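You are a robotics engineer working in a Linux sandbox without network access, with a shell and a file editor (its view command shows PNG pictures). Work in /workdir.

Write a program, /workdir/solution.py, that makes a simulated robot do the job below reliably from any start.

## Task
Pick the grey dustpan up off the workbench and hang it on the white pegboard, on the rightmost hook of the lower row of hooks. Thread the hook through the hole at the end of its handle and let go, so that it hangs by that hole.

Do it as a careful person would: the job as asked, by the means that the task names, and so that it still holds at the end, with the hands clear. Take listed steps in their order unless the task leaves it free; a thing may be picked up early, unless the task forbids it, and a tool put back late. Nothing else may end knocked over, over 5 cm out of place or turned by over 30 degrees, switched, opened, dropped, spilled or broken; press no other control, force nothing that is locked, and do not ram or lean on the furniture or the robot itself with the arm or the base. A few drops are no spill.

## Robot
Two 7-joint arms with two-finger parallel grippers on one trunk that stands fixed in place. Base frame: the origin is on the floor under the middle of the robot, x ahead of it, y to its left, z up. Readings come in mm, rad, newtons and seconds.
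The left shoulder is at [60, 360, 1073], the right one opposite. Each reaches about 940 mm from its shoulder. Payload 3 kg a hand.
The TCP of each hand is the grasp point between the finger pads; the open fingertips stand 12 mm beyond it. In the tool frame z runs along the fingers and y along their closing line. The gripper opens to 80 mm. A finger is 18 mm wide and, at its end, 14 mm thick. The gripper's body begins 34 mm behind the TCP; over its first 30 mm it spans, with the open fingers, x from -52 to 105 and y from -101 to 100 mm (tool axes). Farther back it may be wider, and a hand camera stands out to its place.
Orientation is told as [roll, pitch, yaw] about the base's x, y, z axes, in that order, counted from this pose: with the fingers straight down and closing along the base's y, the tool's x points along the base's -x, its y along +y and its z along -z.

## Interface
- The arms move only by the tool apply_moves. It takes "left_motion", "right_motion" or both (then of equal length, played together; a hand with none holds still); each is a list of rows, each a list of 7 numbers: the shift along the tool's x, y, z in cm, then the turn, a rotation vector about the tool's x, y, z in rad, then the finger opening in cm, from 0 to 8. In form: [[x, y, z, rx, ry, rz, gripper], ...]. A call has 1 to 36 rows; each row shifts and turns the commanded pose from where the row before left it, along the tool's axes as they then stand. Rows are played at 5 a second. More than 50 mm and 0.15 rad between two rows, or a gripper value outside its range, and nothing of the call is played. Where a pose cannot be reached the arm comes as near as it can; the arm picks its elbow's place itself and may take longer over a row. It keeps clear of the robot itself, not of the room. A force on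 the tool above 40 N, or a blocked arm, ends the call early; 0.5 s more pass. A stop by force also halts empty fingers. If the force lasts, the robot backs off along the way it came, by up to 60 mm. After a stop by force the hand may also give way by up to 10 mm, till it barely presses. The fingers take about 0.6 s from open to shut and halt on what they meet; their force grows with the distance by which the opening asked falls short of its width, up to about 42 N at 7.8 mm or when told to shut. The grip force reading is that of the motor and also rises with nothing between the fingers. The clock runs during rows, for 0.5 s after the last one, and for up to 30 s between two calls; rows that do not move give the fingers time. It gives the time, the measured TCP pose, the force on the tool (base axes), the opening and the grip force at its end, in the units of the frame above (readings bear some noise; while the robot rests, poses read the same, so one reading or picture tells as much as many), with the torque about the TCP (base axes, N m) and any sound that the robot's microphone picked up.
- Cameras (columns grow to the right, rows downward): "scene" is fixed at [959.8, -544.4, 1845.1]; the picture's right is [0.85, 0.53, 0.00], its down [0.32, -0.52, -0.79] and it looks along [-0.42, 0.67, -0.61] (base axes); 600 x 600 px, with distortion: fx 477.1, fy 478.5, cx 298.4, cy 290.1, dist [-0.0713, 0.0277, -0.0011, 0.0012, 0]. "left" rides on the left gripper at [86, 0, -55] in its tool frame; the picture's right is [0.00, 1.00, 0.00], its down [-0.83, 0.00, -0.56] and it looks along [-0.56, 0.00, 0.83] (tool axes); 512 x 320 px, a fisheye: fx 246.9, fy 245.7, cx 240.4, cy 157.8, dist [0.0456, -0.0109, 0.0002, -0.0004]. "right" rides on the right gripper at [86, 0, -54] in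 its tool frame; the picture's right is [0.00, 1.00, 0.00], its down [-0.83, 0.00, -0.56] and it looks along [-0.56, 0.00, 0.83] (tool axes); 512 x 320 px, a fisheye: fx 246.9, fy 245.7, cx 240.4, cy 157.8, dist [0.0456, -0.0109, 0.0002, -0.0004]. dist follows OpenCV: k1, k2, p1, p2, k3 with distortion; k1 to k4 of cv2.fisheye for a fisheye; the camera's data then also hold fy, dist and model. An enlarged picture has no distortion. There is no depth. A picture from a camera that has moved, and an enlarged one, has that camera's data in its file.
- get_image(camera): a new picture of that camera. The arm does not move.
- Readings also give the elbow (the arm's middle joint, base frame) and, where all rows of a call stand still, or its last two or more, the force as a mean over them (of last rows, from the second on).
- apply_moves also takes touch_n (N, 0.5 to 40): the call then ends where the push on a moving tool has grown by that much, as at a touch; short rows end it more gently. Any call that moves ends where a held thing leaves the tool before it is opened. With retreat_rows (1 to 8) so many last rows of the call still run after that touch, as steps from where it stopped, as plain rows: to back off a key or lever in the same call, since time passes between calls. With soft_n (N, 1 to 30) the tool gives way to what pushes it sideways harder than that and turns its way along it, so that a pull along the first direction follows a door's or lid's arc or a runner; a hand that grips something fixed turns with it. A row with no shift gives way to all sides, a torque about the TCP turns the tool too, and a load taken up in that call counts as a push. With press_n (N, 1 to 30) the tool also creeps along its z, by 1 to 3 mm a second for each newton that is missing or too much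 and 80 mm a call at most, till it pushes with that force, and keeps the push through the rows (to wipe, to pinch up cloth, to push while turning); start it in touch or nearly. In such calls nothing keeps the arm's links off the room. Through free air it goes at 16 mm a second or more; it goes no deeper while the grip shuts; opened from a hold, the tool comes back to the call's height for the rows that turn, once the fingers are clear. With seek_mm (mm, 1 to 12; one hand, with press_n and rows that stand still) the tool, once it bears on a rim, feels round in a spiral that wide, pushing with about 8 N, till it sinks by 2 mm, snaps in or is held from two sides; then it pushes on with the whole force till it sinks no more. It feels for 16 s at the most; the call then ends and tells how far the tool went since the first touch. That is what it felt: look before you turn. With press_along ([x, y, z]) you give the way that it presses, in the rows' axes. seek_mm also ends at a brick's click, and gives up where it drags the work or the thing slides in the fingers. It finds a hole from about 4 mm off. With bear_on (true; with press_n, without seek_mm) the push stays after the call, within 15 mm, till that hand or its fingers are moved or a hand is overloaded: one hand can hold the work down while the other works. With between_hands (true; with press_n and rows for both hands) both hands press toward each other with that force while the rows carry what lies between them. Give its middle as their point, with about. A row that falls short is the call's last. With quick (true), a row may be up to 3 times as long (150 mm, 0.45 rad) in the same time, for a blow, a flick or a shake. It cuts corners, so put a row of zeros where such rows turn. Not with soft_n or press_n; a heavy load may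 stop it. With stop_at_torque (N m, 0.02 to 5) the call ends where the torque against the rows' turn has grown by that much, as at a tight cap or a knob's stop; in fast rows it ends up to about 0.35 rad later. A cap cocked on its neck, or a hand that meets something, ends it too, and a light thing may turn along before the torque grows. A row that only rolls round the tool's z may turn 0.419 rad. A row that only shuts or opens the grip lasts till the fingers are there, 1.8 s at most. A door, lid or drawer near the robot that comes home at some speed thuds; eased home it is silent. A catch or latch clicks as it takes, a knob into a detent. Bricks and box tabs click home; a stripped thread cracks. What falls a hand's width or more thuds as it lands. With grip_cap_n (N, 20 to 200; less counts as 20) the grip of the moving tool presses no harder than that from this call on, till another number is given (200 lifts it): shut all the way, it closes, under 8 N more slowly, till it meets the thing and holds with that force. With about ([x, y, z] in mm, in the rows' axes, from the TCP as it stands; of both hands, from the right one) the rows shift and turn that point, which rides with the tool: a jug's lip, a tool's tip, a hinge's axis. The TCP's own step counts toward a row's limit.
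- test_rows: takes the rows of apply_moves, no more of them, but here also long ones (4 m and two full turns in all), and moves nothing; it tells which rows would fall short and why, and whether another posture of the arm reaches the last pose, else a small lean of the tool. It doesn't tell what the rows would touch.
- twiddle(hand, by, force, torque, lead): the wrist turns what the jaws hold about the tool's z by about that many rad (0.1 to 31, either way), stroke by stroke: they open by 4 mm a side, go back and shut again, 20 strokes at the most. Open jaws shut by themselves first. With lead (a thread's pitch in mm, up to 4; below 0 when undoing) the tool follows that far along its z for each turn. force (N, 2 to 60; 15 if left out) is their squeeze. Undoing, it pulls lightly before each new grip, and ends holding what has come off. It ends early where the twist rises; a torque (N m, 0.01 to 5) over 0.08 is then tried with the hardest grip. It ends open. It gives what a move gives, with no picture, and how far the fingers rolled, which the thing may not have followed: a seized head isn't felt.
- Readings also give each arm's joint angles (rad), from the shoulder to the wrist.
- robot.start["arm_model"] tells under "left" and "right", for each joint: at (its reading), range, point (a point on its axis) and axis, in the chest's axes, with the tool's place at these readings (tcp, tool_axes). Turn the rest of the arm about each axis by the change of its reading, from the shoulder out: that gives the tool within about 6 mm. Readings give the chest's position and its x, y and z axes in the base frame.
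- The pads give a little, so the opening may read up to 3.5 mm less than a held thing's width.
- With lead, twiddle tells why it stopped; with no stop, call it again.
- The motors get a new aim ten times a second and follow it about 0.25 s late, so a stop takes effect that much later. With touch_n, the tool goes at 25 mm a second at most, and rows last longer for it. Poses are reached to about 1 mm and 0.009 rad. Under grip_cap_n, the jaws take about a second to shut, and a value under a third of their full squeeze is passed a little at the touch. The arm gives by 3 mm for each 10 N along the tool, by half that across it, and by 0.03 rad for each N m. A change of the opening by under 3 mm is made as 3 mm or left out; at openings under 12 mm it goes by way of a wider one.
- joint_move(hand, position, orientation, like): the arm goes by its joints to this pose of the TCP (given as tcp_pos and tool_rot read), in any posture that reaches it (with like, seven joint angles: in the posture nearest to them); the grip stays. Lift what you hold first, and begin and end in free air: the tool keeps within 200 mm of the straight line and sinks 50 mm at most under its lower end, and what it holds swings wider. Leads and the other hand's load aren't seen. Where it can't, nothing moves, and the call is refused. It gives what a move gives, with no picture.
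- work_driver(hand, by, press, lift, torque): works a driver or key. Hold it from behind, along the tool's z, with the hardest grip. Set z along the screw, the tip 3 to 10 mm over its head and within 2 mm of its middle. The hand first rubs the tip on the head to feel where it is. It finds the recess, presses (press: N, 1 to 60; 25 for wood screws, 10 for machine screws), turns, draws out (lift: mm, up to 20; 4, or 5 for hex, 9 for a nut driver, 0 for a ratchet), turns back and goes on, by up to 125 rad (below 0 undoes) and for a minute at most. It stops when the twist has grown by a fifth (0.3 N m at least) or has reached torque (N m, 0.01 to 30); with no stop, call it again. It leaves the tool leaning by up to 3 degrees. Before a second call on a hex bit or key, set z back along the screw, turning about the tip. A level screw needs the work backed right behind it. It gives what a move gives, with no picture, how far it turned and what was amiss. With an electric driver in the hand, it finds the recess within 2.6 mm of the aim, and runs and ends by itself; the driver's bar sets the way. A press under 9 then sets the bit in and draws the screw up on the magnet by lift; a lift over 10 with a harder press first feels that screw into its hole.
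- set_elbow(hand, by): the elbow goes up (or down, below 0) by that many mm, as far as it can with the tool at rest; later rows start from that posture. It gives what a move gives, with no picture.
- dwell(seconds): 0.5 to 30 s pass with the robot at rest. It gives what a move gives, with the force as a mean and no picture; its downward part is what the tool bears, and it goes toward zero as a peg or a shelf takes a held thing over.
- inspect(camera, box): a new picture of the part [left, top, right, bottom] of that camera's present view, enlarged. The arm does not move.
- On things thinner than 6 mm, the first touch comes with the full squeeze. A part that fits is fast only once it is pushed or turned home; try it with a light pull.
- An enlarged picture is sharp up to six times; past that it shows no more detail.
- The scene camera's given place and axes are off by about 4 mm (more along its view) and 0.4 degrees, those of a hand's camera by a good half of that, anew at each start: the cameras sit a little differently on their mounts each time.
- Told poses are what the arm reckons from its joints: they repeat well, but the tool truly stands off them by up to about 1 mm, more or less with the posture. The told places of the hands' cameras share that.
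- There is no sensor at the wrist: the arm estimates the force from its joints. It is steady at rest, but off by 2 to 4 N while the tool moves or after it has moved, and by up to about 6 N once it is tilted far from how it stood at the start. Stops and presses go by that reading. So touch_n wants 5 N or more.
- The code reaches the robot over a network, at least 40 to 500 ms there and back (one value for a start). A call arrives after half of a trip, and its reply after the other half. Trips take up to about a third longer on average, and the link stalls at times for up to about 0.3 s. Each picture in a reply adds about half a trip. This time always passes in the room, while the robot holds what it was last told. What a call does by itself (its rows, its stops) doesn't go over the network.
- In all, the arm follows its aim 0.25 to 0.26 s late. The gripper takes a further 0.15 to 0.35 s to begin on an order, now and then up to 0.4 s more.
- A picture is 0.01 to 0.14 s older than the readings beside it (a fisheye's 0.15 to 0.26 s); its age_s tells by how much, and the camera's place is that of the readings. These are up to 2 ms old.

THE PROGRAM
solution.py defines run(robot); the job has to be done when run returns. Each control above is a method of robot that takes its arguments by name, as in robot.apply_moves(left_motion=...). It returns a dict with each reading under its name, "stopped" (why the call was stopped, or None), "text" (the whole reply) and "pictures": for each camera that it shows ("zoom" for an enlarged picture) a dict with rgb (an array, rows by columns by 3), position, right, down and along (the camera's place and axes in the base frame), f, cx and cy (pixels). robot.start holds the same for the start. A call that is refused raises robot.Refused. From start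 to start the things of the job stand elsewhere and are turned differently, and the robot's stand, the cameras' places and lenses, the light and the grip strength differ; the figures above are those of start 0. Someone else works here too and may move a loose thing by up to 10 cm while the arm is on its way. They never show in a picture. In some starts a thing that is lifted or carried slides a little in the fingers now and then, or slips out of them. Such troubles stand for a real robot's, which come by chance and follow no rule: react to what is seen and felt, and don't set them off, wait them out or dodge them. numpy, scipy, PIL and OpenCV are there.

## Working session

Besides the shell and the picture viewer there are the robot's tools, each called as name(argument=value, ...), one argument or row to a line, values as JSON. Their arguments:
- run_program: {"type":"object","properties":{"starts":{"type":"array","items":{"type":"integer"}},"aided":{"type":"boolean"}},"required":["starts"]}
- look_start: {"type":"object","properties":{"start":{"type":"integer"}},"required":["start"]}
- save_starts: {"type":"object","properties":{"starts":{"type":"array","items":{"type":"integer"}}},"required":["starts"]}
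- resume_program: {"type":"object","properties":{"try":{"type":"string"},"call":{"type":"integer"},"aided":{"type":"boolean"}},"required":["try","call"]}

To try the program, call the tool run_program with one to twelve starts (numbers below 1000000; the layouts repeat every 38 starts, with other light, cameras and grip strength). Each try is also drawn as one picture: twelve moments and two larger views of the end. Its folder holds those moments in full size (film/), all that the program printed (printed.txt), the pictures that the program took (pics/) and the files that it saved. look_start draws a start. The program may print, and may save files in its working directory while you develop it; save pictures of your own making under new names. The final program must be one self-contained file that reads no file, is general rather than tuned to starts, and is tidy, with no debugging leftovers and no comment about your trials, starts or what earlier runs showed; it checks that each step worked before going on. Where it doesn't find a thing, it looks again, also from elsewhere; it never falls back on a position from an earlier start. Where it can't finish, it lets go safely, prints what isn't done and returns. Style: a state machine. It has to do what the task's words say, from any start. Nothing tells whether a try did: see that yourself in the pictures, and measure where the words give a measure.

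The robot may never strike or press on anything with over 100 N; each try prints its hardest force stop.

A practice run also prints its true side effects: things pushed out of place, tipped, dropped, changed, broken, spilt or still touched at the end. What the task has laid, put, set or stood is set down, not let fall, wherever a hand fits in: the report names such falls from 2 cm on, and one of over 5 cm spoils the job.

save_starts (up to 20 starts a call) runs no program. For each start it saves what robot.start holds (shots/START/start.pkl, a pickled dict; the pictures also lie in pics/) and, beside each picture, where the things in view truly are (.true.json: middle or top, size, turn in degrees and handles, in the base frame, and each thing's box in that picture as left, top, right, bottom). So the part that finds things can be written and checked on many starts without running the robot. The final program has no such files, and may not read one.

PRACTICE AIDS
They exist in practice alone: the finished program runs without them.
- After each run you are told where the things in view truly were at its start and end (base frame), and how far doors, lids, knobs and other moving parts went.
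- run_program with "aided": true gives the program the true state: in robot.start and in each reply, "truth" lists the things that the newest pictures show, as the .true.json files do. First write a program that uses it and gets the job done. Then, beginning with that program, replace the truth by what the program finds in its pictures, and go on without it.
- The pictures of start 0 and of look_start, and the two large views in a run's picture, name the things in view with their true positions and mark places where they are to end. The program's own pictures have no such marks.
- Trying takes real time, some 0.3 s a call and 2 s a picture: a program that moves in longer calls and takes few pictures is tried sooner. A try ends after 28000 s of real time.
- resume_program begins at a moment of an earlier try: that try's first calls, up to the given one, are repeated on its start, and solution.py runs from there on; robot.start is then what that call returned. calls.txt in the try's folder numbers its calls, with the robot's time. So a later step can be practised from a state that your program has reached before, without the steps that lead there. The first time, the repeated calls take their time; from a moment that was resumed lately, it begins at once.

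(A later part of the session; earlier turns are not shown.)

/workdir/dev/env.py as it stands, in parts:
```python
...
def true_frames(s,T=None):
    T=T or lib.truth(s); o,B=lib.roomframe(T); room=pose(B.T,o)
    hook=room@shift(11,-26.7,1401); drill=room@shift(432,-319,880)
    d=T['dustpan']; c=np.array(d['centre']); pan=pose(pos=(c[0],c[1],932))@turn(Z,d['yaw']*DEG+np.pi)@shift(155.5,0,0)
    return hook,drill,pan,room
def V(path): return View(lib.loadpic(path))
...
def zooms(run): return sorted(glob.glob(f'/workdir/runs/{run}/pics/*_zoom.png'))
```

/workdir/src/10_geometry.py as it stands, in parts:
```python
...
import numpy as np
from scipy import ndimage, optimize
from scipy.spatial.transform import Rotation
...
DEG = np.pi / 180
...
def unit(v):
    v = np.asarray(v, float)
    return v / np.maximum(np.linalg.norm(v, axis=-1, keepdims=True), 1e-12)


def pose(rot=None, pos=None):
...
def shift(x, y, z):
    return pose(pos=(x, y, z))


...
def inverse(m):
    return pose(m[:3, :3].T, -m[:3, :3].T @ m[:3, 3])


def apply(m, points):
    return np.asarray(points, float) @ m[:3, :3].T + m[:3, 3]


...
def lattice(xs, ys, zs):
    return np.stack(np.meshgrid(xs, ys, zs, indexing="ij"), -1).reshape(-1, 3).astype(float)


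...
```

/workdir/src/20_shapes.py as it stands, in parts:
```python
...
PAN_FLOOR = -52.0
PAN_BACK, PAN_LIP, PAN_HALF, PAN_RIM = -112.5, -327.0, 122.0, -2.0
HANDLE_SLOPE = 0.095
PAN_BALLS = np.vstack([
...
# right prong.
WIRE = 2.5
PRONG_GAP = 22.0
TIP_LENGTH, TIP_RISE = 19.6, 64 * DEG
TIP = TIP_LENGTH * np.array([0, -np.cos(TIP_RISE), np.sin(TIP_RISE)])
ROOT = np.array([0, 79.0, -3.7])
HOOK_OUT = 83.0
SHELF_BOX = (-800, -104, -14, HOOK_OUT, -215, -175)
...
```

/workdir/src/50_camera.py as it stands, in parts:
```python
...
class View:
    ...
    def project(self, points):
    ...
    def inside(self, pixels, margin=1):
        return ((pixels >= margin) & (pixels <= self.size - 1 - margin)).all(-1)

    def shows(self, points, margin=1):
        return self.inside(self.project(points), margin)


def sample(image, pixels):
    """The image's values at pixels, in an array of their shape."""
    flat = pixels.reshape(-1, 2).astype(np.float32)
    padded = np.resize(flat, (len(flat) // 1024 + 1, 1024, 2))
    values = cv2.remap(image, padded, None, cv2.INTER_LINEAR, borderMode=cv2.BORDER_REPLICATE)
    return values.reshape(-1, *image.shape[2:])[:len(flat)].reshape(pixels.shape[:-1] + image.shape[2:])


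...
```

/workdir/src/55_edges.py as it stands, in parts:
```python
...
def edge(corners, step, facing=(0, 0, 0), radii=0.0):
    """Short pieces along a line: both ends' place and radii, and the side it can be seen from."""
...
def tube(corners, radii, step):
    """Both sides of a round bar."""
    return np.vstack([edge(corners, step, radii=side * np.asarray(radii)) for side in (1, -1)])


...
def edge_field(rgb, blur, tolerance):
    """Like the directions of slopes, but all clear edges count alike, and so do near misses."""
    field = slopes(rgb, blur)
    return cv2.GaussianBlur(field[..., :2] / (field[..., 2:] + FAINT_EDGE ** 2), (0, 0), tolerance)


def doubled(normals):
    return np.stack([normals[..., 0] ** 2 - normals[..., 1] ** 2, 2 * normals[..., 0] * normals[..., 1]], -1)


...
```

View /workdir/dev/a.jpg

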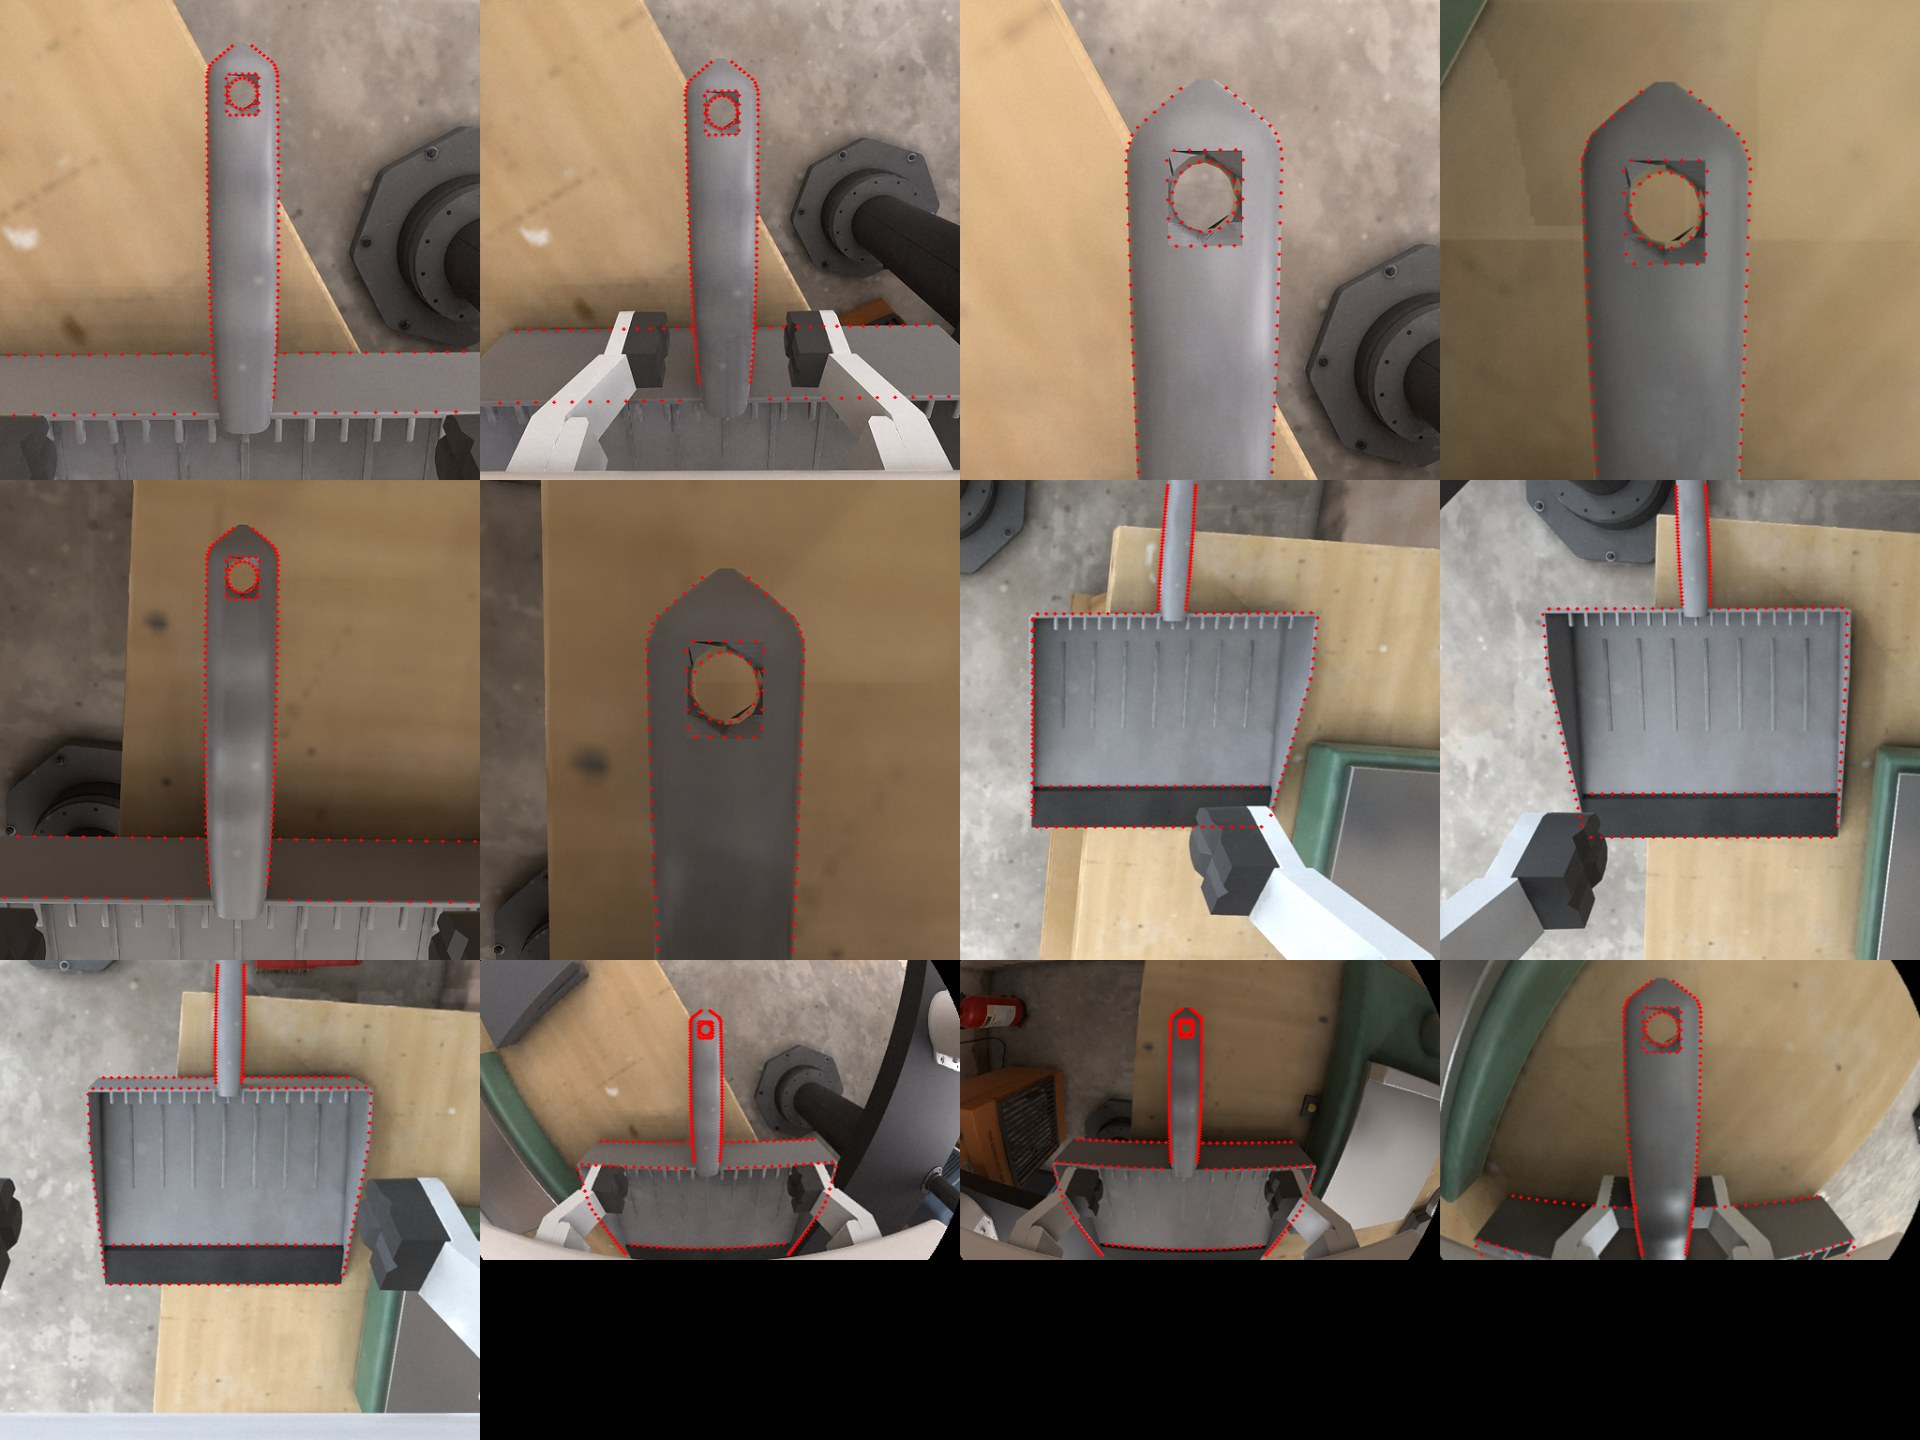

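```bash
cd /workdir && python - <<'E'
s=open('src/20_shapes.py').read()
s=s.replace("PAN_BACK, PAN_LIP, PAN_HALF, PAN_RIM = -112.5, -327.0, 122.0, -2.0","PAN_BACK, PAN_LIP, PAN_HALF, PAN_RIM = -111.7, -326.6, 121.0, -2.0\nPAN_RUBBER = -282.3")
s=s.replace("HANDLE_SLOPE = 0.095","HANDLE_SLOPE = 0.093")
s=s.replace("WIRE = 2.5","WIRE = 2.4").replace("19.6, 64 * DEG","20.1, 65.5 * DEG").replace("[0, 79.0, -3.7]","[0, 79.0, -5.0]").replace("HOOK_OUT = 83.0","HOOK_OUT = 84.0")
open('src/20_shapes.py','w').write(s)
E
cat > src/60_find.py <<'E'


# ------------------------------------------------------------------ outlines of the things

def handle_outline(step):
    xs, halves = np.array([(13.2, 2.25), (8.2, 9.0), (5.5, 10.15), (0, 10.3), (-25, 11.1), (-55, 11.7),
                           (-85, 11.75), (-110, 11.0)]).T
    return tube(np.outer(xs, (1, 0, HANDLE_SLOPE)), np.outer(halves, (0, 1, 1.05)), step)


def hole_outline():
    angles = np.linspace(0, 2 * np.pi, 21)
    return np.vstack([edge(np.c_[4.1 * np.cos(angles), 4.1 * np.sin(angles), np.full(21, 5.1)], 2),
                      edge([(-5.6, 4.5, 7.5), (-5.6, -4.5, 7.5), (5.1, -4.5, 7.5), (5.1, 4.5, 7.5),
                            (-5.6, 4.5, 7.5)], 2)])


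def tray_outline(step):
    parts = [edge([(x, -120, PAN_FLOOR + z), (x, 120, PAN_FLOOR + z)], step) for x, z in ((PAN_LIP, 1), (PAN_RUBBER, 3))]
    for side in (1, -1):
        y = side * PAN_HALF
        parts += [edge([(PAN_BACK, y, PAN_RIM), (-163, y, PAN_RIM), (-315, y, -45)], step),
                  edge([(PAN_BACK, side * 15, -4), (PAN_BACK, y, -4)], step),
                  edge([(PAN_BACK, y, PAN_FLOOR), (-315, y, PAN_FLOOR)], step, (0, side, 0)),
                  edge([(PAN_BACK, side * 15, PAN_FLOOR), (PAN_BACK, y, PAN_FLOOR)], step, X),
                  edge([(PAN_BACK, y, PAN_FLOOR), (PAN_BACK, y, PAN_RIM)], step, (1, side, 0))]
    return np.vstack(parts)


def hook_outline():
    parts = [edge([(-29, 82.3, -8.8), (-29, 82.3, 18.3), (6.7, 82.3, 18.3), (6.7, 82.3, -8.8), (-29, 82.3, -8.8)], 3.5)]
    for bend in (0 * X, -PRONG_GAP * X):
        parts += [tube([bend + 0.15 * TIP, bend + 0.95 * TIP], WIRE, 1.5),
                  tube([bend + 0.05 * ROOT, bend + 0.9 * ROOT], WIRE, 3),
                  edge([bend + TIP - 1.2 * X, bend + TIP + 1.2 * X], 1.2, -TIP)]
    return np.vstack(parts)


PAN_FROM_AFAR = np.vstack([handle_outline(5), tray_outline(7)])
PAN_FROM_CLOSE = np.vstack([handle_outline(2), hole_outline(), tray_outline(5)])
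HOOK_OUTLINE = hook_outline()


# ------------------------------------------------------------------ finding the pegboard and its hooks

PEG_PITCH = 25.0


def peg_holes(view):
    """Dark dots that have a dot at the same distance above and below: their rays, and how near
    they are (one over the level distance), going by the pitch of a pegboard."""
    grey = np.log(view.rgb.mean(2) + 8)
    response = np.max([cv2.GaussianBlur(grey, (0, 0), 2.2 * s) - cv2.GaussianBlur(grey, (0, 0), s) for s in (1.4, 2.4)], 0)
    response = cv2.GaussianBlur(response, (0, 0), 1)
    peaks = np.argwhere((response > 0.025) & (response == ndimage.maximum_filter(response, 7)))[:, ::-1]
    peaks = peaks[view.inside(peaks, 4)]
    if len(peaks) < 30:
        return np.zeros((0, 3)), np.zeros(0)
    rays = view.rays(peaks)
    rays /= np.linalg.norm(rays[:, :2], axis=1, keepdims=True)
    steps = rays[spatial.cKDTree(rays).query(rays, 9)[1][:, 1:]] - rays[:, None]
    upright = np.linalg.norm(steps[..., :2], axis=2) < 0.15 * np.abs(steps[..., 2])
    up, down = (np.where(upright & (sign * steps[..., 2] > 0), sign * steps[..., 2], 9).min(1) for sign in (1, -1))
    even = (up + down < 1) & (np.abs(up - down) < 0.1 * (up + down))
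    return rays[even], (up + down)[even] / 2 / PEG_PITCH


def find_board(views):
    """The board's frame, at the lowest and rightmost of its holes in view, and its width and height."""
    rays, nearness = map(np.concatenate, zip(*map(peg_holes, views)))
    if len(rays) < 60:
        return None
    pairs = np.random.default_rng(0).integers(len(rays), size=(300, 2))
    planes = (np.linalg.pinv(rays[pairs, :2]) @ nearness[pairs, None])[..., 0]
    plane = planes[(np.abs(planes @ rays[:, :2].T / nearness - 1) < 0.05).sum(1).argmax()]
    for _ in range(5):
        on_board = np.abs(rays[:, :2] @ plane / nearness - 1) < 0.08
        plane = np.linalg.lstsq(rays[on_board, :2], nearness[on_board], rcond=None)[0]
    inward = unit([*plane, 0])
    frame = pose(np.array([np.cross(inward, Z), inward, Z]).T, views[0].place + inward / np.linalg.norm(plane))
    holes = apply(inverse(frame), views[0].place + rays[on_board] / (rays[on_board, :2] @ plane)[:, None])
    cells = np.unique(np.round(holes / PEG_PITCH), axis=0)
    holes = holes[spatial.cKDTree(cells).query_ball_point(holes / PEG_PITCH, 2.6, return_length=True) >= 7]
    if len(holes) < 60:
        return None
    low, high = np.sort(holes, axis=0)[[2, -3]]
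    return frame @ shift(high[0], 0, low[2] - PEG_PITCH), high[0] - low[0], high[2] - low[2]


def find_prongs(board, size, stations):
    """Wires that stand out of the board, as seen from all the stations (lists of views): the bends'
    places in the board's frame, with a score."""
    pitch = 1.5
    grid = lattice(np.arange(-size[0], 20, pitch), [-HOOK_OUT], np.arange(0, size[1], pitch))
    shape = len(np.arange(-size[0], 20, pitch)), -1
    wire = np.vstack([np.outer(np.linspace(0, 0.9, 10), ROOT), np.outer((0.3, 0.6, 0.9), TIP)])
    scores = []
    for views in stations:
        total, count = np.zeros(len(grid)), np.zeros(len(grid))
        for view in views:
            grey = cv2.GaussianBlur(np.log(view.rgb.mean(2) + 8), (0, 0), 0.8)
            span = 2 * int(7 * view.focal[0] / abs(apply(inverse(board), view.place)[1])) + 3
            dark = cv2.morphologyEx(grey, cv2.MORPH_BLACKHAT, cv2.getStructuringElement(cv2.MORPH_ELLIPSE, (span, span)))
            dark = np.clip((dark - 0.04) / 0.14, 0, 1)
            shown = view.shows(apply(board, grid)) & view.shows(apply(board, grid + ROOT))
            if shown.any():
                total[shown] += np.mean([sample(dark, view.project(apply(board, grid[shown] + part))) for part in wire], 0)
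                count += shown
        score = (total / np.maximum(count, 1)).reshape(shape)
        scores.append(ndimage.maximum_filter(score, 5))
    score = ndimage.gaussian_filter(np.min(scores, 0), 1)
    peaks = ((score == ndimage.maximum_filter(score, 11)) & (score > 0.6)).ravel()
    return grid[peaks], score.ravel()[peaks], score
E
sed -i 's/from scipy import ndimage, optimize/from scipy import ndimage, optimize, spatial/' src/10_geometry.py
cat > dev/t16.py <<'E'
from env import *
ims=[]
for run,s in(('016_start1',1),('016_start2',2),('016_start17',17)):
    vs=[V(f) for f in zooms(run)[:6]]; hook=true_frames(s)[0]@shift(0,-1,1.5)
    for k in(0,3):
        t=time.time(); b,w,h=find_board(vs[k:k+3]); r=inverse(hook)@b
        print(s,r[:3,3],np.degrees(np.arctan2(r[1,0],r[0,0])).round(2),round(w),round(h),'cam',apply(inverse(hook),vs[k].place),round(time.time()-t,2))
    t=time.time(); P,sc,im=find_prongs(b,(w,h+60),[vs[:3],vs[3:]]); print(np.c_[apply(r,P),sc],time.time()-t)
    ims.append(cv2.resize((im.T[::-1]*255).astype(np.uint8),(640,400)))
cv2.imwrite('a.jpg',np.hstack(ims))
E
cd dev; python t16.py
```

```text
1 [  69.23   72.06 -282.22] -0.14 683 475 cam [-210.9 -522.5   36.3] 0.07
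1 [  69.97   76.18 -288.32] 0.08 882 401 cam [-129.3  -298.35 -111.4 ] 0.06
[[-483.65   -8.64    2.68    0.69]
 [-260.15   -8.31   -0.32    0.89]
 [-194.15   -8.21 -139.82    0.63]
 [  -2.15   -7.93    1.18    0.83]] 0.7955231666564941
2 [  74.08   76.08 -286.99] -0.3 562 440 cam [-240.39 -290.07   37.1 ] 0.05
2 [  73.72   77.93 -289.65] -0.34 886 401 cam [-129.44 -298.49 -111.2 ] 0.05
[[-261.24   -4.1    -1.65    0.81]
 [ -21.24   -5.51   -1.65    0.87]
 [   1.26   -5.65   -1.65    0.99]] 0.7062535285949707
17 [  65.9    72.5  -284.41] -0.12 873 526 cam [-157.1 -602.4   37. ] 0.05
17 [  74.     77.85 -293.01] -0.22 885 400 cam [-129.7 -298.3 -112.2] 0.05
[[-481.04   -3.99   -3.51    0.72]
 [-473.54   -4.02 -159.51    0.67]
 [-259.04   -4.85   -2.01    0.76]
 [-191.54   -5.12 -146.01    0.78]
 [-157.04   -5.25  -95.01    0.67]
 [-136.04   -5.33  -96.51    0.66]
 [-112.04   -5.43  -96.51    0.63]
 [ -20.54   -5.78   -3.51    0.84]
 [   3.46   -5.88   -2.01    0.96]] 0.8304378986358643
```

View /workdir/dev/a.jpg

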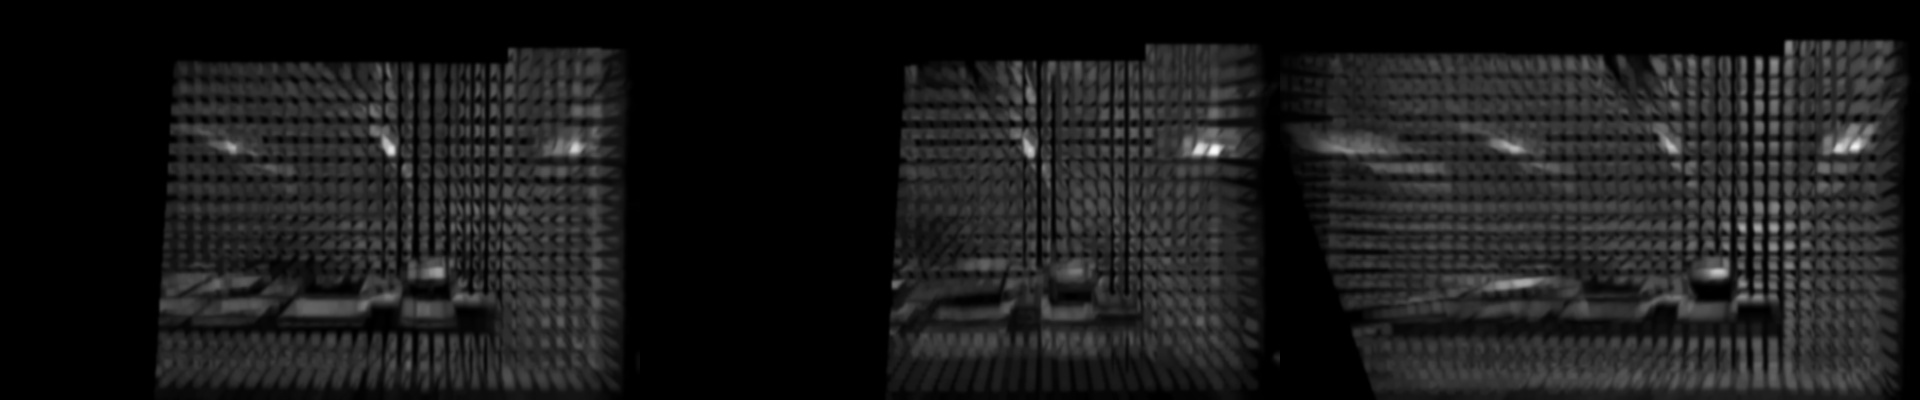

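```bash
cd /workdir && python - <<'E'
s=open('src/60_find.py').read()
s=s.replace("PEG_PITCH = 25.0","PEG_PITCH = 25.4")
i=s.index("def find_prongs")
s=s[:i]+'''def wire_score(view, board, bends):
    """How well a hook's wire, with its bend at each of these places on the board, shows in the view."""
    wire = np.vstack([np.outer((1, 0.75, 0.5, 0.25), TIP), np.outer(np.linspace(0, 0.9, 10), ROOT)])
    points = apply(board, bends[:, None] + wire)
    pixels = view.project(points)
    along = np.diff(pixels, axis=1)
    normals = unit(along)[..., ::-1] * (1, -1)
    half = (WIRE + 0.3) * view.focal[0] / ((points[:, 1:] - view.place) @ view.pose[:3, 2])[..., None]
    field = edge_field(view.rgb, 1.0, 0.8)
    sides = [(sample(field, pixels[:, 1:] - along / 2 + side * half * normals) * doubled(normals)).sum(-1)
             for side in (1, -1)]
    return np.minimum(*sides).mean(1)


def find_prongs(board, size, stations):
    """Wires that stand out of the board, as seen from all the stations (lists of views): the bends'
    places in the board's frame, with a score."""
    xs, zs = np.arange(-size[0], 20, 1.5), np.arange(0, size[1], 1.5)
    grid = lattice(xs, [-HOOK_OUT], zs)
    scores = []
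    for views in stations:
        score = np.zeros(len(grid))
        for view in views:
            shown = view.shows(apply(board, grid + TIP)) & view.shows(apply(board, grid + ROOT))
            if shown.any():
                score[shown] = np.maximum(score[shown], wire_score(view, board, grid[shown]))
        scores.append(score.reshape(len(xs), -1))
    score = np.sqrt(scores[-1] * ndimage.maximum_filter(scores[0], 7))
    peaks = ((score == ndimage.maximum_filter(score, 11)) & (score > 0.2)).ravel()
    return grid[peaks], score.ravel()[peaks], np.vstack([s.T[::-1] for s in scores+[score]]).T[:,::-1]
'''
open('src/60_find.py','w').write(s)
E
cd dev; sed -i 's/(640,400)/(640,1000)/' t16.py; python t16.py
```

```text
1 [  73.71   81.58 -287.31] -0.14 694 483 cam [-210.9 -522.5   36.3] 0.07
1 [  73.16   82.17 -291.15] 0.08 896 408 cam [-129.3  -298.35 -111.4 ] 0.06
[[-586.08   -2.81 -178.65    0.27]
 [-584.58   -2.8  -165.15    0.35]
 [-583.08   -2.8  -190.65    0.28]
 [-578.58   -2.8  -205.65    0.23]
 [-572.58   -2.79 -190.65    0.27]
 [-572.58   -2.79 -163.65    0.29]
 [-559.08   -2.77 -205.65    0.22]
 [-556.08   -2.76 -157.65    0.22]
 [-550.08   -2.75 -202.65    0.22]
 [-538.08   -2.74 -156.15    0.24]
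 [-535.08   -2.73 -141.15    0.23]
 [-527.58   -2.72 -204.15    0.2 ]
 [-508.08   -2.69 -154.65    0.3 ]
 [-491.58   -2.67 -181.65    0.34]
 [-491.58   -2.67    2.85    0.33]
 [-488.58   -2.66 -142.65    0.35]
 [-478.08   -2.65 -144.15    0.37]
 [-466.08   -2.63 -144.15    0.37]
 [-392.58   -2.52 -162.15    0.35]
 [-391.08   -2.52 -180.15    0.3 ]
 [-380.58   -2.5  -144.15    0.32]
 [-368.58   -2.48 -144.15    0.22]
 [-262.08   -2.33   -6.15    0.38]
 [-251.58   -2.31 -142.65    0.22]
 [-190.08   -2.22 -138.15    0.21]
 [-185.58   -2.21 -175.65    0.22]
 [-175.08   -2.2  -174.15    0.23]
 [-164.58   -2.18 -124.65    0.36]
 [-164.58   -2.18  -91.65    0.2 ]
 [-143.58   -2.15  -90.15    0.23]
 [-109.08   -2.1  -175.65    0.4 ]
 [ -22.08   -1.97   -0.15    0.41]
 [  -8.58   -1.95   19.35    0.29]
 [   0.42   -1.94   -0.15    0.47]] 2.0363616943359375
2 [  79.11   81.94 -292.18] -0.3 571 447 cam [-240.39 -290.07   37.1 ] 0.05
2 [  76.97   83.95 -292.51] -0.34 901 407 cam [-129.44 -298.49 -111.2 ] 0.05
[[-444.66    3.02 -148.51    0.27]
 [-404.17    2.78 -150.01    0.22]
 [-392.17    2.71 -169.51    0.29]
 [-384.67    2.66 -150.01    0.34]
 [-284.17    2.07 -187.51    0.23]
 [-258.67    1.92   -6.01    0.44]
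 [-245.17    1.84 -147.01    0.23]
 [-227.17    1.74 -187.51    0.21]
 [-105.67    1.02 -177.01    0.23]
 [ -18.67    0.51   -1.51    0.5 ]
 [   2.33    0.39   -1.51    0.55]] 1.7843432426452637
17 [  69.47   83.3  -289.56] -0.12 887 535 cam [-157.1 -602.4   37. ] 0.05
17 [  77.26   83.87 -295.91] -0.22 899 407 cam [-129.7 -298.3 -112.2] 0.05
[[-740.93    3.05   -7.91    0.25]
 [-715.43    2.95  -12.41    0.4 ]
 [-701.93    2.9   -15.41    0.34]
 [-692.93    2.86  -15.41    0.37]
 [-667.43    2.77 -216.41    0.22]
 [-617.93    2.57 -175.91    0.22]
 [-605.93    2.53 -174.41    0.24]
 [-589.44    2.46 -291.41    0.21]
 [-584.94    2.44 -187.91    0.28]
 [-583.44    2.44 -171.41    0.26]
 [-524.94    2.21 -163.91    0.28]
 [-515.94    2.18 -148.91    0.28]
 [-512.94    2.16 -162.41    0.36]
 [-506.94    2.14 -148.91    0.28]
 [-491.94    2.08   -3.41    0.31]
 [-485.94    2.06 -160.91    0.32]
 [-482.94    2.05 -148.91    0.33]
 [-479.94    2.04   -7.91    0.33]
 [-386.94    1.67 -168.41    0.36]
 [-379.44    1.65 -150.41    0.24]
 [-337.44    1.48 -150.41    0.24]
 [-305.94    1.36   55.09    0.21]
 [-262.44    1.19 -148.91    0.21]
 [-257.94    1.17   -7.91    0.31]
 [-250.44    1.14   62.59    0.2 ]
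 [-170.94    0.83 -174.41    0.37]
 [-161.94    0.8   -94.91    0.21]
 [-155.94    0.78 -130.91    0.29]
 [-133.44    0.69 -130.91    0.22]
 [-127.44    0.66 -115.91    0.32]
 [-125.94    0.66 -232.91    0.28]
 [-124.44    0.65 -247.91    0.29]
 [-122.94    0.65  -93.41    0.24]
 [-122.94    0.65   61.09    0.22]
 [-107.94    0.59 -154.91    0.28]
 [-106.44    0.58 -180.41    0.4 ]
 [ -17.94    0.24   -4.91    0.43]
 [  -7.44    0.2    22.09    0.24]
 [   4.56    0.15   -4.91    0.41]] 2.4802448749542236
```

View /workdir/dev/a.jpg

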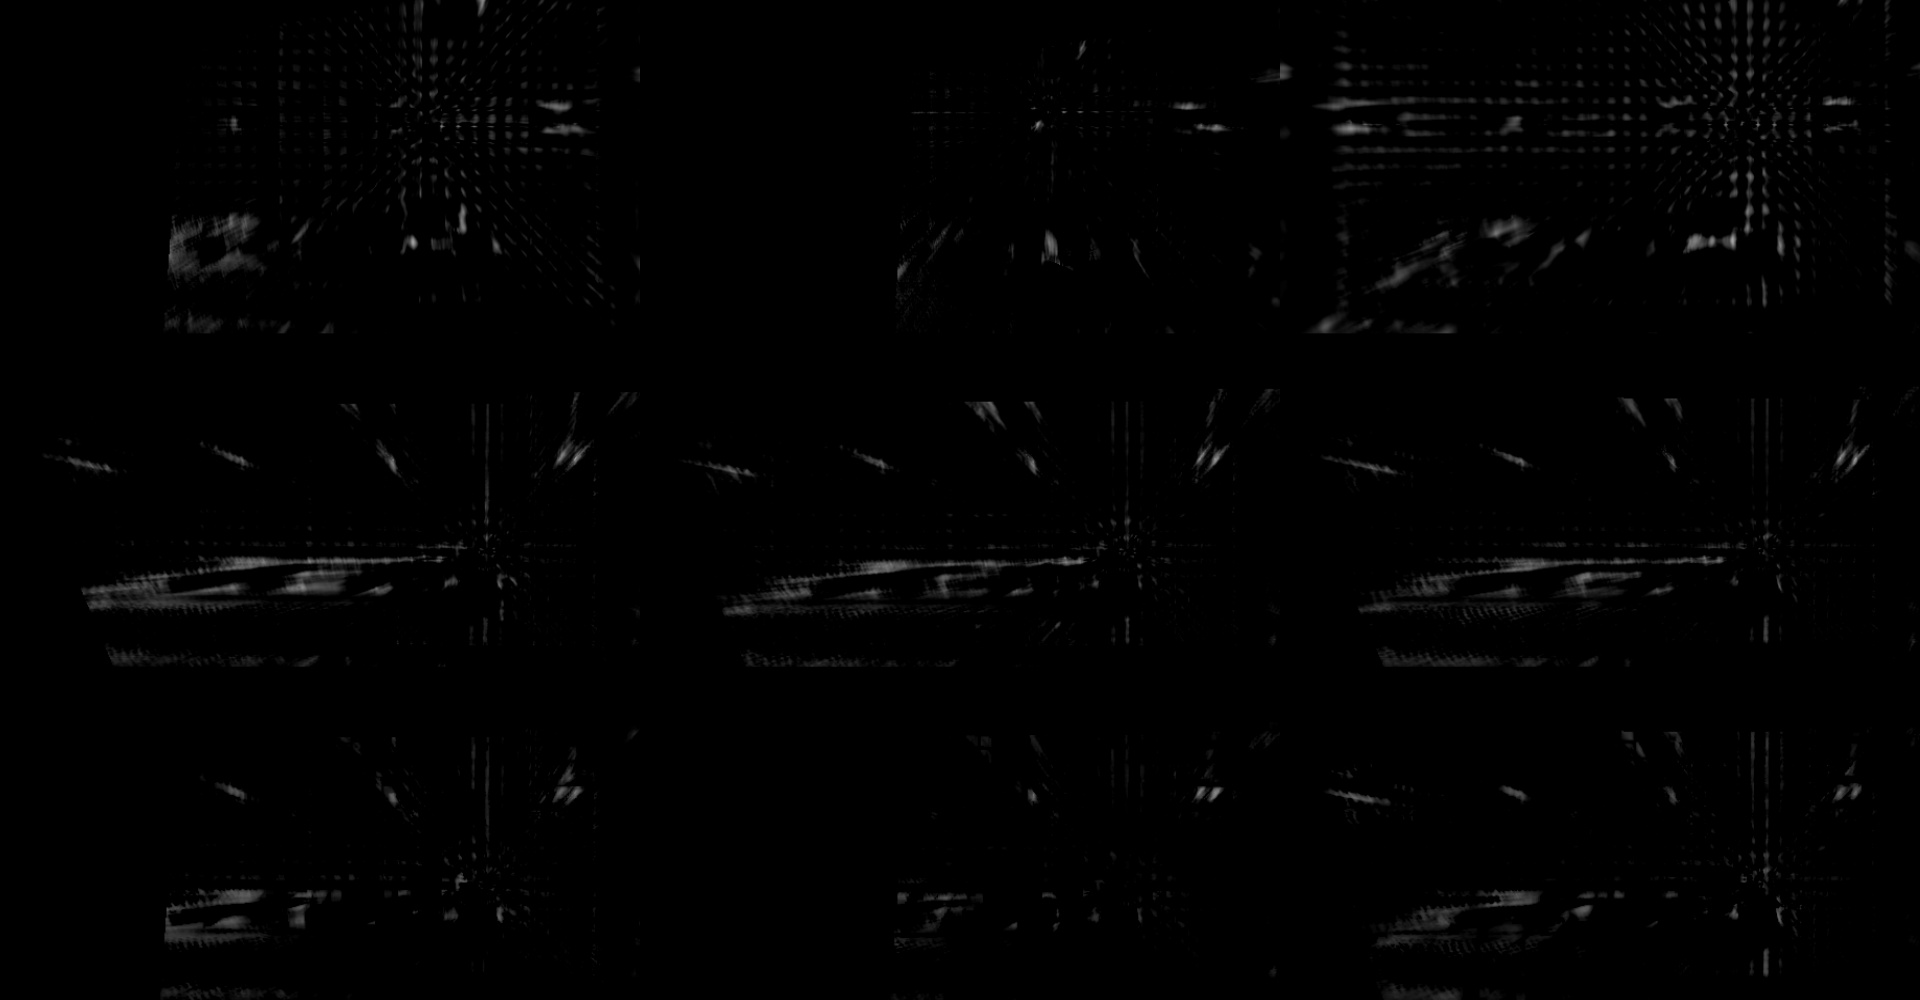

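```bash
cd /workdir && python - <<'E'
s=open('src/60_find.py').read()
i=s.index("def wire_score"); j=s.index("def find_prongs")
s=s[:i]+'''def wire_score(view, board, bends):
    """How well a hook's wire, with its bend at each of these places on the board, shows in the view
    as a line that is darker than both its sides."""
    wire = np.vstack([np.outer((1, 0.75, 0.5, 0.25), TIP), np.outer(np.linspace(0, 0.8, 9), ROOT)])
    points = apply(board, bends[:, None] + wire)
    pixels = view.project(points)
    along = np.diff(pixels, axis=1)
    middles = pixels[:, 1:] - along / 2
    depths = (points[:, 1:] - view.place) @ view.pose[:3, 2]
    aside = unit(along)[..., ::-1] * (1, -1) * (2 * WIRE * view.focal[0] / depths[..., None])
    grey = cv2.GaussianBlur(np.log(view.rgb.mean(2) + 8), (0, 0), 0.8)
    darker = np.minimum(sample(grey, middles + aside), sample(grey, middles - aside)) - sample(grey, middles)
    line = np.clip(darker / 0.12, -0.5, 1)
    return np.minimum(line[:, :4].mean(1), line[:, 4:].mean(1))


'''+s[j:]
open('src/60_find.py','w').write(s)
E
cd dev; sed -i 's/score > 0.2/score > 0.4/' ../src/60_find.py;  python t16.py
```

```text
1 [  73.71   81.58 -287.31] -0.14 694 483 cam [-210.9 -522.5   36.3] 0.05
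1 [  73.16   82.17 -291.15] 0.08 896 408 cam [-129.3  -298.35 -111.4 ] 0.05
[[-484.08   -2.66   -0.15    0.6 ]
 [-260.58   -2.32   -3.15    0.48]
 [-193.08   -2.22 -141.15    0.42]
 [ -37.08   -1.99   -4.65    0.4 ]
 [ -20.58   -1.97    1.35    0.62]
 [   1.92   -1.94   -0.15    0.51]] 1.4498474597930908
2 [  79.11   81.94 -292.18] -0.3 571 447 cam [-240.39 -290.07   37.1 ] 0.05
2 [  76.97   83.95 -292.51] -0.34 901 407 cam [-129.44 -298.49 -111.2 ] 0.05
[[-260.17    1.93   -4.51    0.44]
 [ -18.67    0.51   -3.01    0.74]
 [ -18.67    0.51   -1.51    0.74]
 [ -18.67    0.51   -0.01    0.74]
 [ -17.17    0.5    -0.01    0.74]
 [   3.83    0.38    1.49    0.95]] 1.3126592636108398
17 [  69.47   83.3  -289.56] -0.12 887 535 cam [-157.1 -602.4   37. ] 0.05
17 [  77.26   83.87 -295.91] -0.22 899 407 cam [-129.7 -298.3 -112.2] 0.05
[[-482.94    2.05   -4.91    0.56]
 [-257.94    1.17   -6.41    0.41]
 [-154.44    0.77  -94.91    0.49]
 [-133.44    0.69 -115.91    0.45]
 [-133.44    0.69  -94.91    0.51]
 [-133.44    0.69  -70.91    0.51]
 [-133.44    0.69  -46.91    0.46]
 [-113.94    0.61 -135.41    0.45]
 [-113.94    0.61 -115.91    0.4 ]
 [-112.44    0.61  -94.91    0.5 ]
 [-112.44    0.61  -75.41    0.47]
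 [ -94.44    0.54 -135.41    0.45]
 [ -92.94    0.53 -115.91    0.48]
 [ -92.94    0.53  -52.91    0.42]
 [ -91.44    0.52  -94.91    0.45]
 [ -73.44    0.45 -135.41    0.41]
 [ -73.44    0.45 -114.41    0.48]
 [ -73.44    0.45  -93.41    0.42]
 [ -35.94    0.31   -7.91    0.46]
 [ -17.94    0.24   -6.41    0.76]
 [ -17.94    0.24   -4.91    0.76]
 [ -17.94    0.24   -3.41    0.76]
 [   4.56    0.15   -3.41    0.71]] 1.7825634479522705
```

View /workdir/dev/a.jpg

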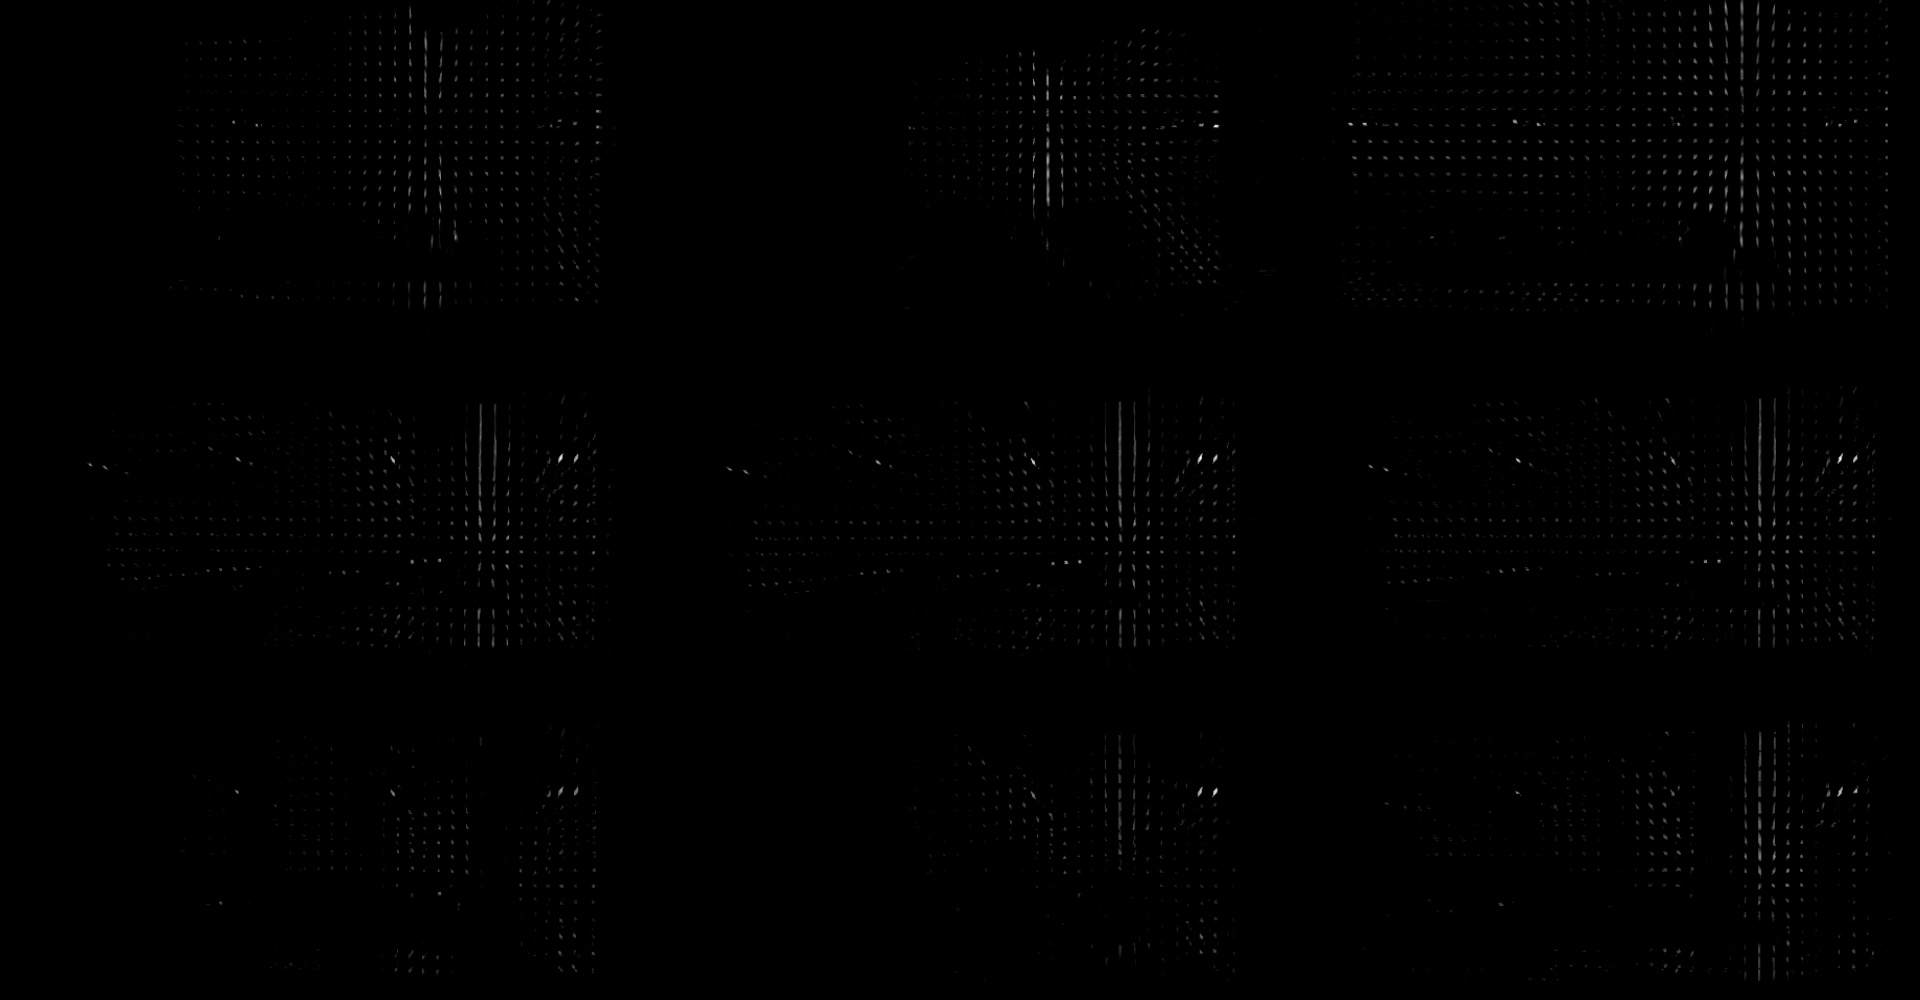

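```bash
cd /workdir && python - <<'E'
s=open('src/60_find.py').read()
i=s.index("def wire_score")
s=s[:i]+'''def off_pattern(views, board, xs, zs):
    """The board's face, squared up, less what repeats from hole to hole."""
    points = apply(board, lattice(xs, [0], zs)).reshape(len(xs), len(zs), 3)
    period = round(PEG_PITCH / (xs[1] - xs[0]))
    face, sharpest = np.zeros(points.shape[:2], np.float32), 0
    for view in views:
        pixels = view.project(points)
        grey = sample(np.log(view.rgb.mean(2) + 8), pixels)
        pattern = np.median([np.roll(grey, (i * period, j * period), (0, 1))
                             for i in (-1, 0, 1) for j in (-1, 0, 1) if i or j], 0)
        sharpness = view.focal[0] * view.inside(pixels) * (0.5 + view.inside(pixels, 25))
        face = np.where(sharpness > sharpest, grey - pattern, face)
        sharpest = np.maximum(sharpest, sharpness)
    return cv2.GaussianBlur(face, (0, 0), 0.8)


def find_prongs(board, size, views):
    """Wires that stand out of the board and turn up at the end, seen from one place as lines darker
    than both their sides. Gives their bends' places in the board's frame."""
    cell = PEG_PITCH / 20
    xs, zs = np.arange(-size[0] - 100, 150, cell), np.arange(-100, size[1] + 150, cell)
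    face = off_pattern(views, board, xs, zs)
    bends = lattice(xs[(xs > -size[0]) & (xs < 20)], [-HOOK_OUT], zs[(zs > 0) & (zs < size[1])])
    wire = np.vstack([np.outer((1, 0.75, 0.5, 0.25), TIP), np.outer(np.linspace(0, 0.8, 9), ROOT)])
    eye = apply(inverse(board), views[0].place)
    sight = bends[:, None] + wire - eye
    pixels = ((eye - sight * eye[1] / sight[..., 1:2])[..., ::-2] - (zs[0], xs[0])) / cell
    along = np.diff(pixels, axis=1)
    middles, aside = pixels[:, 1:] - along / 2, unit(along)[..., ::-1] * (1, -1) * 2.4 * WIRE / cell
    darker = np.minimum(sample(face, middles + aside), sample(face, middles - aside)) - sample(face, middles)
    line = np.clip(darker / 0.12, -0.5, 1)
    score = np.minimum(line[:, :4].mean(1), line[:, 4:].mean(1)).reshape(len(np.unique(bends[:, 0])), -1)
    score = cv2.GaussianBlur(score, (0, 0), 0.7)
    peaks = ((score == ndimage.maximum_filter(score, 11)) & (score > 0.2)).ravel()
    return bends[peaks], score.ravel()[peaks], score, face
'''
open('src/60_find.py','w').write(s)
E
cat > dev/t16.py <<'E'
from env import *
ims=[]
for run,s in(('016_start1',1),('016_start2',2),('016_start17',17)):
    vs=[V(f) for f in zooms(run)[:6]]; hook=true_frames(s)[0]@shift(0,-1,1.5); col=[]
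    for k in(0,3):
        t=time.time(); b,w,h=find_board(vs[k:k+3]); r=inverse(hook)@b
        P,sc,im,face=find_prongs(b,(w,h),vs[k:k+3]); o=np.argsort(-sc)[:10]; print(s,k,time.time()-t); print(np.c_[apply(r,P)[:,::2],sc][o].T)
        col.append(cv2.resize(np.clip(face.T[::-1]*300+128,0,255).astype(np.uint8),(640,400)))
    ims.append(np.vstack(col))
cv2.imwrite('a.jpg',np.hstack(ims))
E
cd dev; python t16.py
```

```text
1 0 1.0533697605133057
[[-489.7  -172.2  -131.56  -23.61 -263.64 -243.32   -0.75 -173.47   31.     31.  ]
 [   5.12 -156.17  194.35    6.39    6.39 -142.2     2.58 -139.66   -2.5    19.09]
 [   0.88    0.5     0.46    0.44    0.43    0.36    0.32    0.32    0.31    0.31]]
1 3 0.8984777927398682
[[-261.41 -481.12    1.48  -21.38 -694.48 -672.89 -332.53   53.55 -312.21 -484.93]
 [   0.01   -1.26    0.01    0.01   -7.61  -12.69   77.48   77.48   76.21 -168.9 ]
 [   0.73    0.7     0.67    0.67    0.43    0.34    0.29    0.29    0.24    0.22]]
2 0 0.6244704723358154
[[   3.26 -262.17 -212.64 -238.04]
 [  -1.02   10.41  118.36  -53.09]
 [   0.55    0.36    0.27    0.2 ]]
2 3 0.9443056583404541
[[ -19.93 -480.93 -259.96    1.66 -695.56 -672.7    21.98 -483.47    8.01   67.7 ]
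 [  -2.62   -6.43   -3.89   -3.89  -15.32  -20.4   106.6  -175.34   85.01   62.15]
 [   0.75    0.72    0.72    0.69    0.44    0.42    0.31    0.29    0.28    0.27]]
17 0 1.1479120254516602
[[-484.26    3.42 -565.54 -373.77 -184.54    2.15 -350.91 -744.61   11.04 -169.3 ]
 [   1.6     1.6   204.8   204.8   197.18  214.96  203.53  203.53  179.4  -182.55]
 [   0.93    0.89    0.85    0.83    0.72    0.6     0.54    0.48    0.46    0.45]]
17 3 0.8147284984588623
[[   5.16 -478.71  -18.97 -257.73 -692.06 -670.47 -483.79   53.42   14.05 -463.47]
 [  -3.48   -8.56   -6.02   -7.29  -16.18  -19.99 -176.2    52.4    82.88 -174.93]
 [   0.8     0.79    0.77    0.56    0.49    0.45    0.37    0.29    0.28    0.25]]
```

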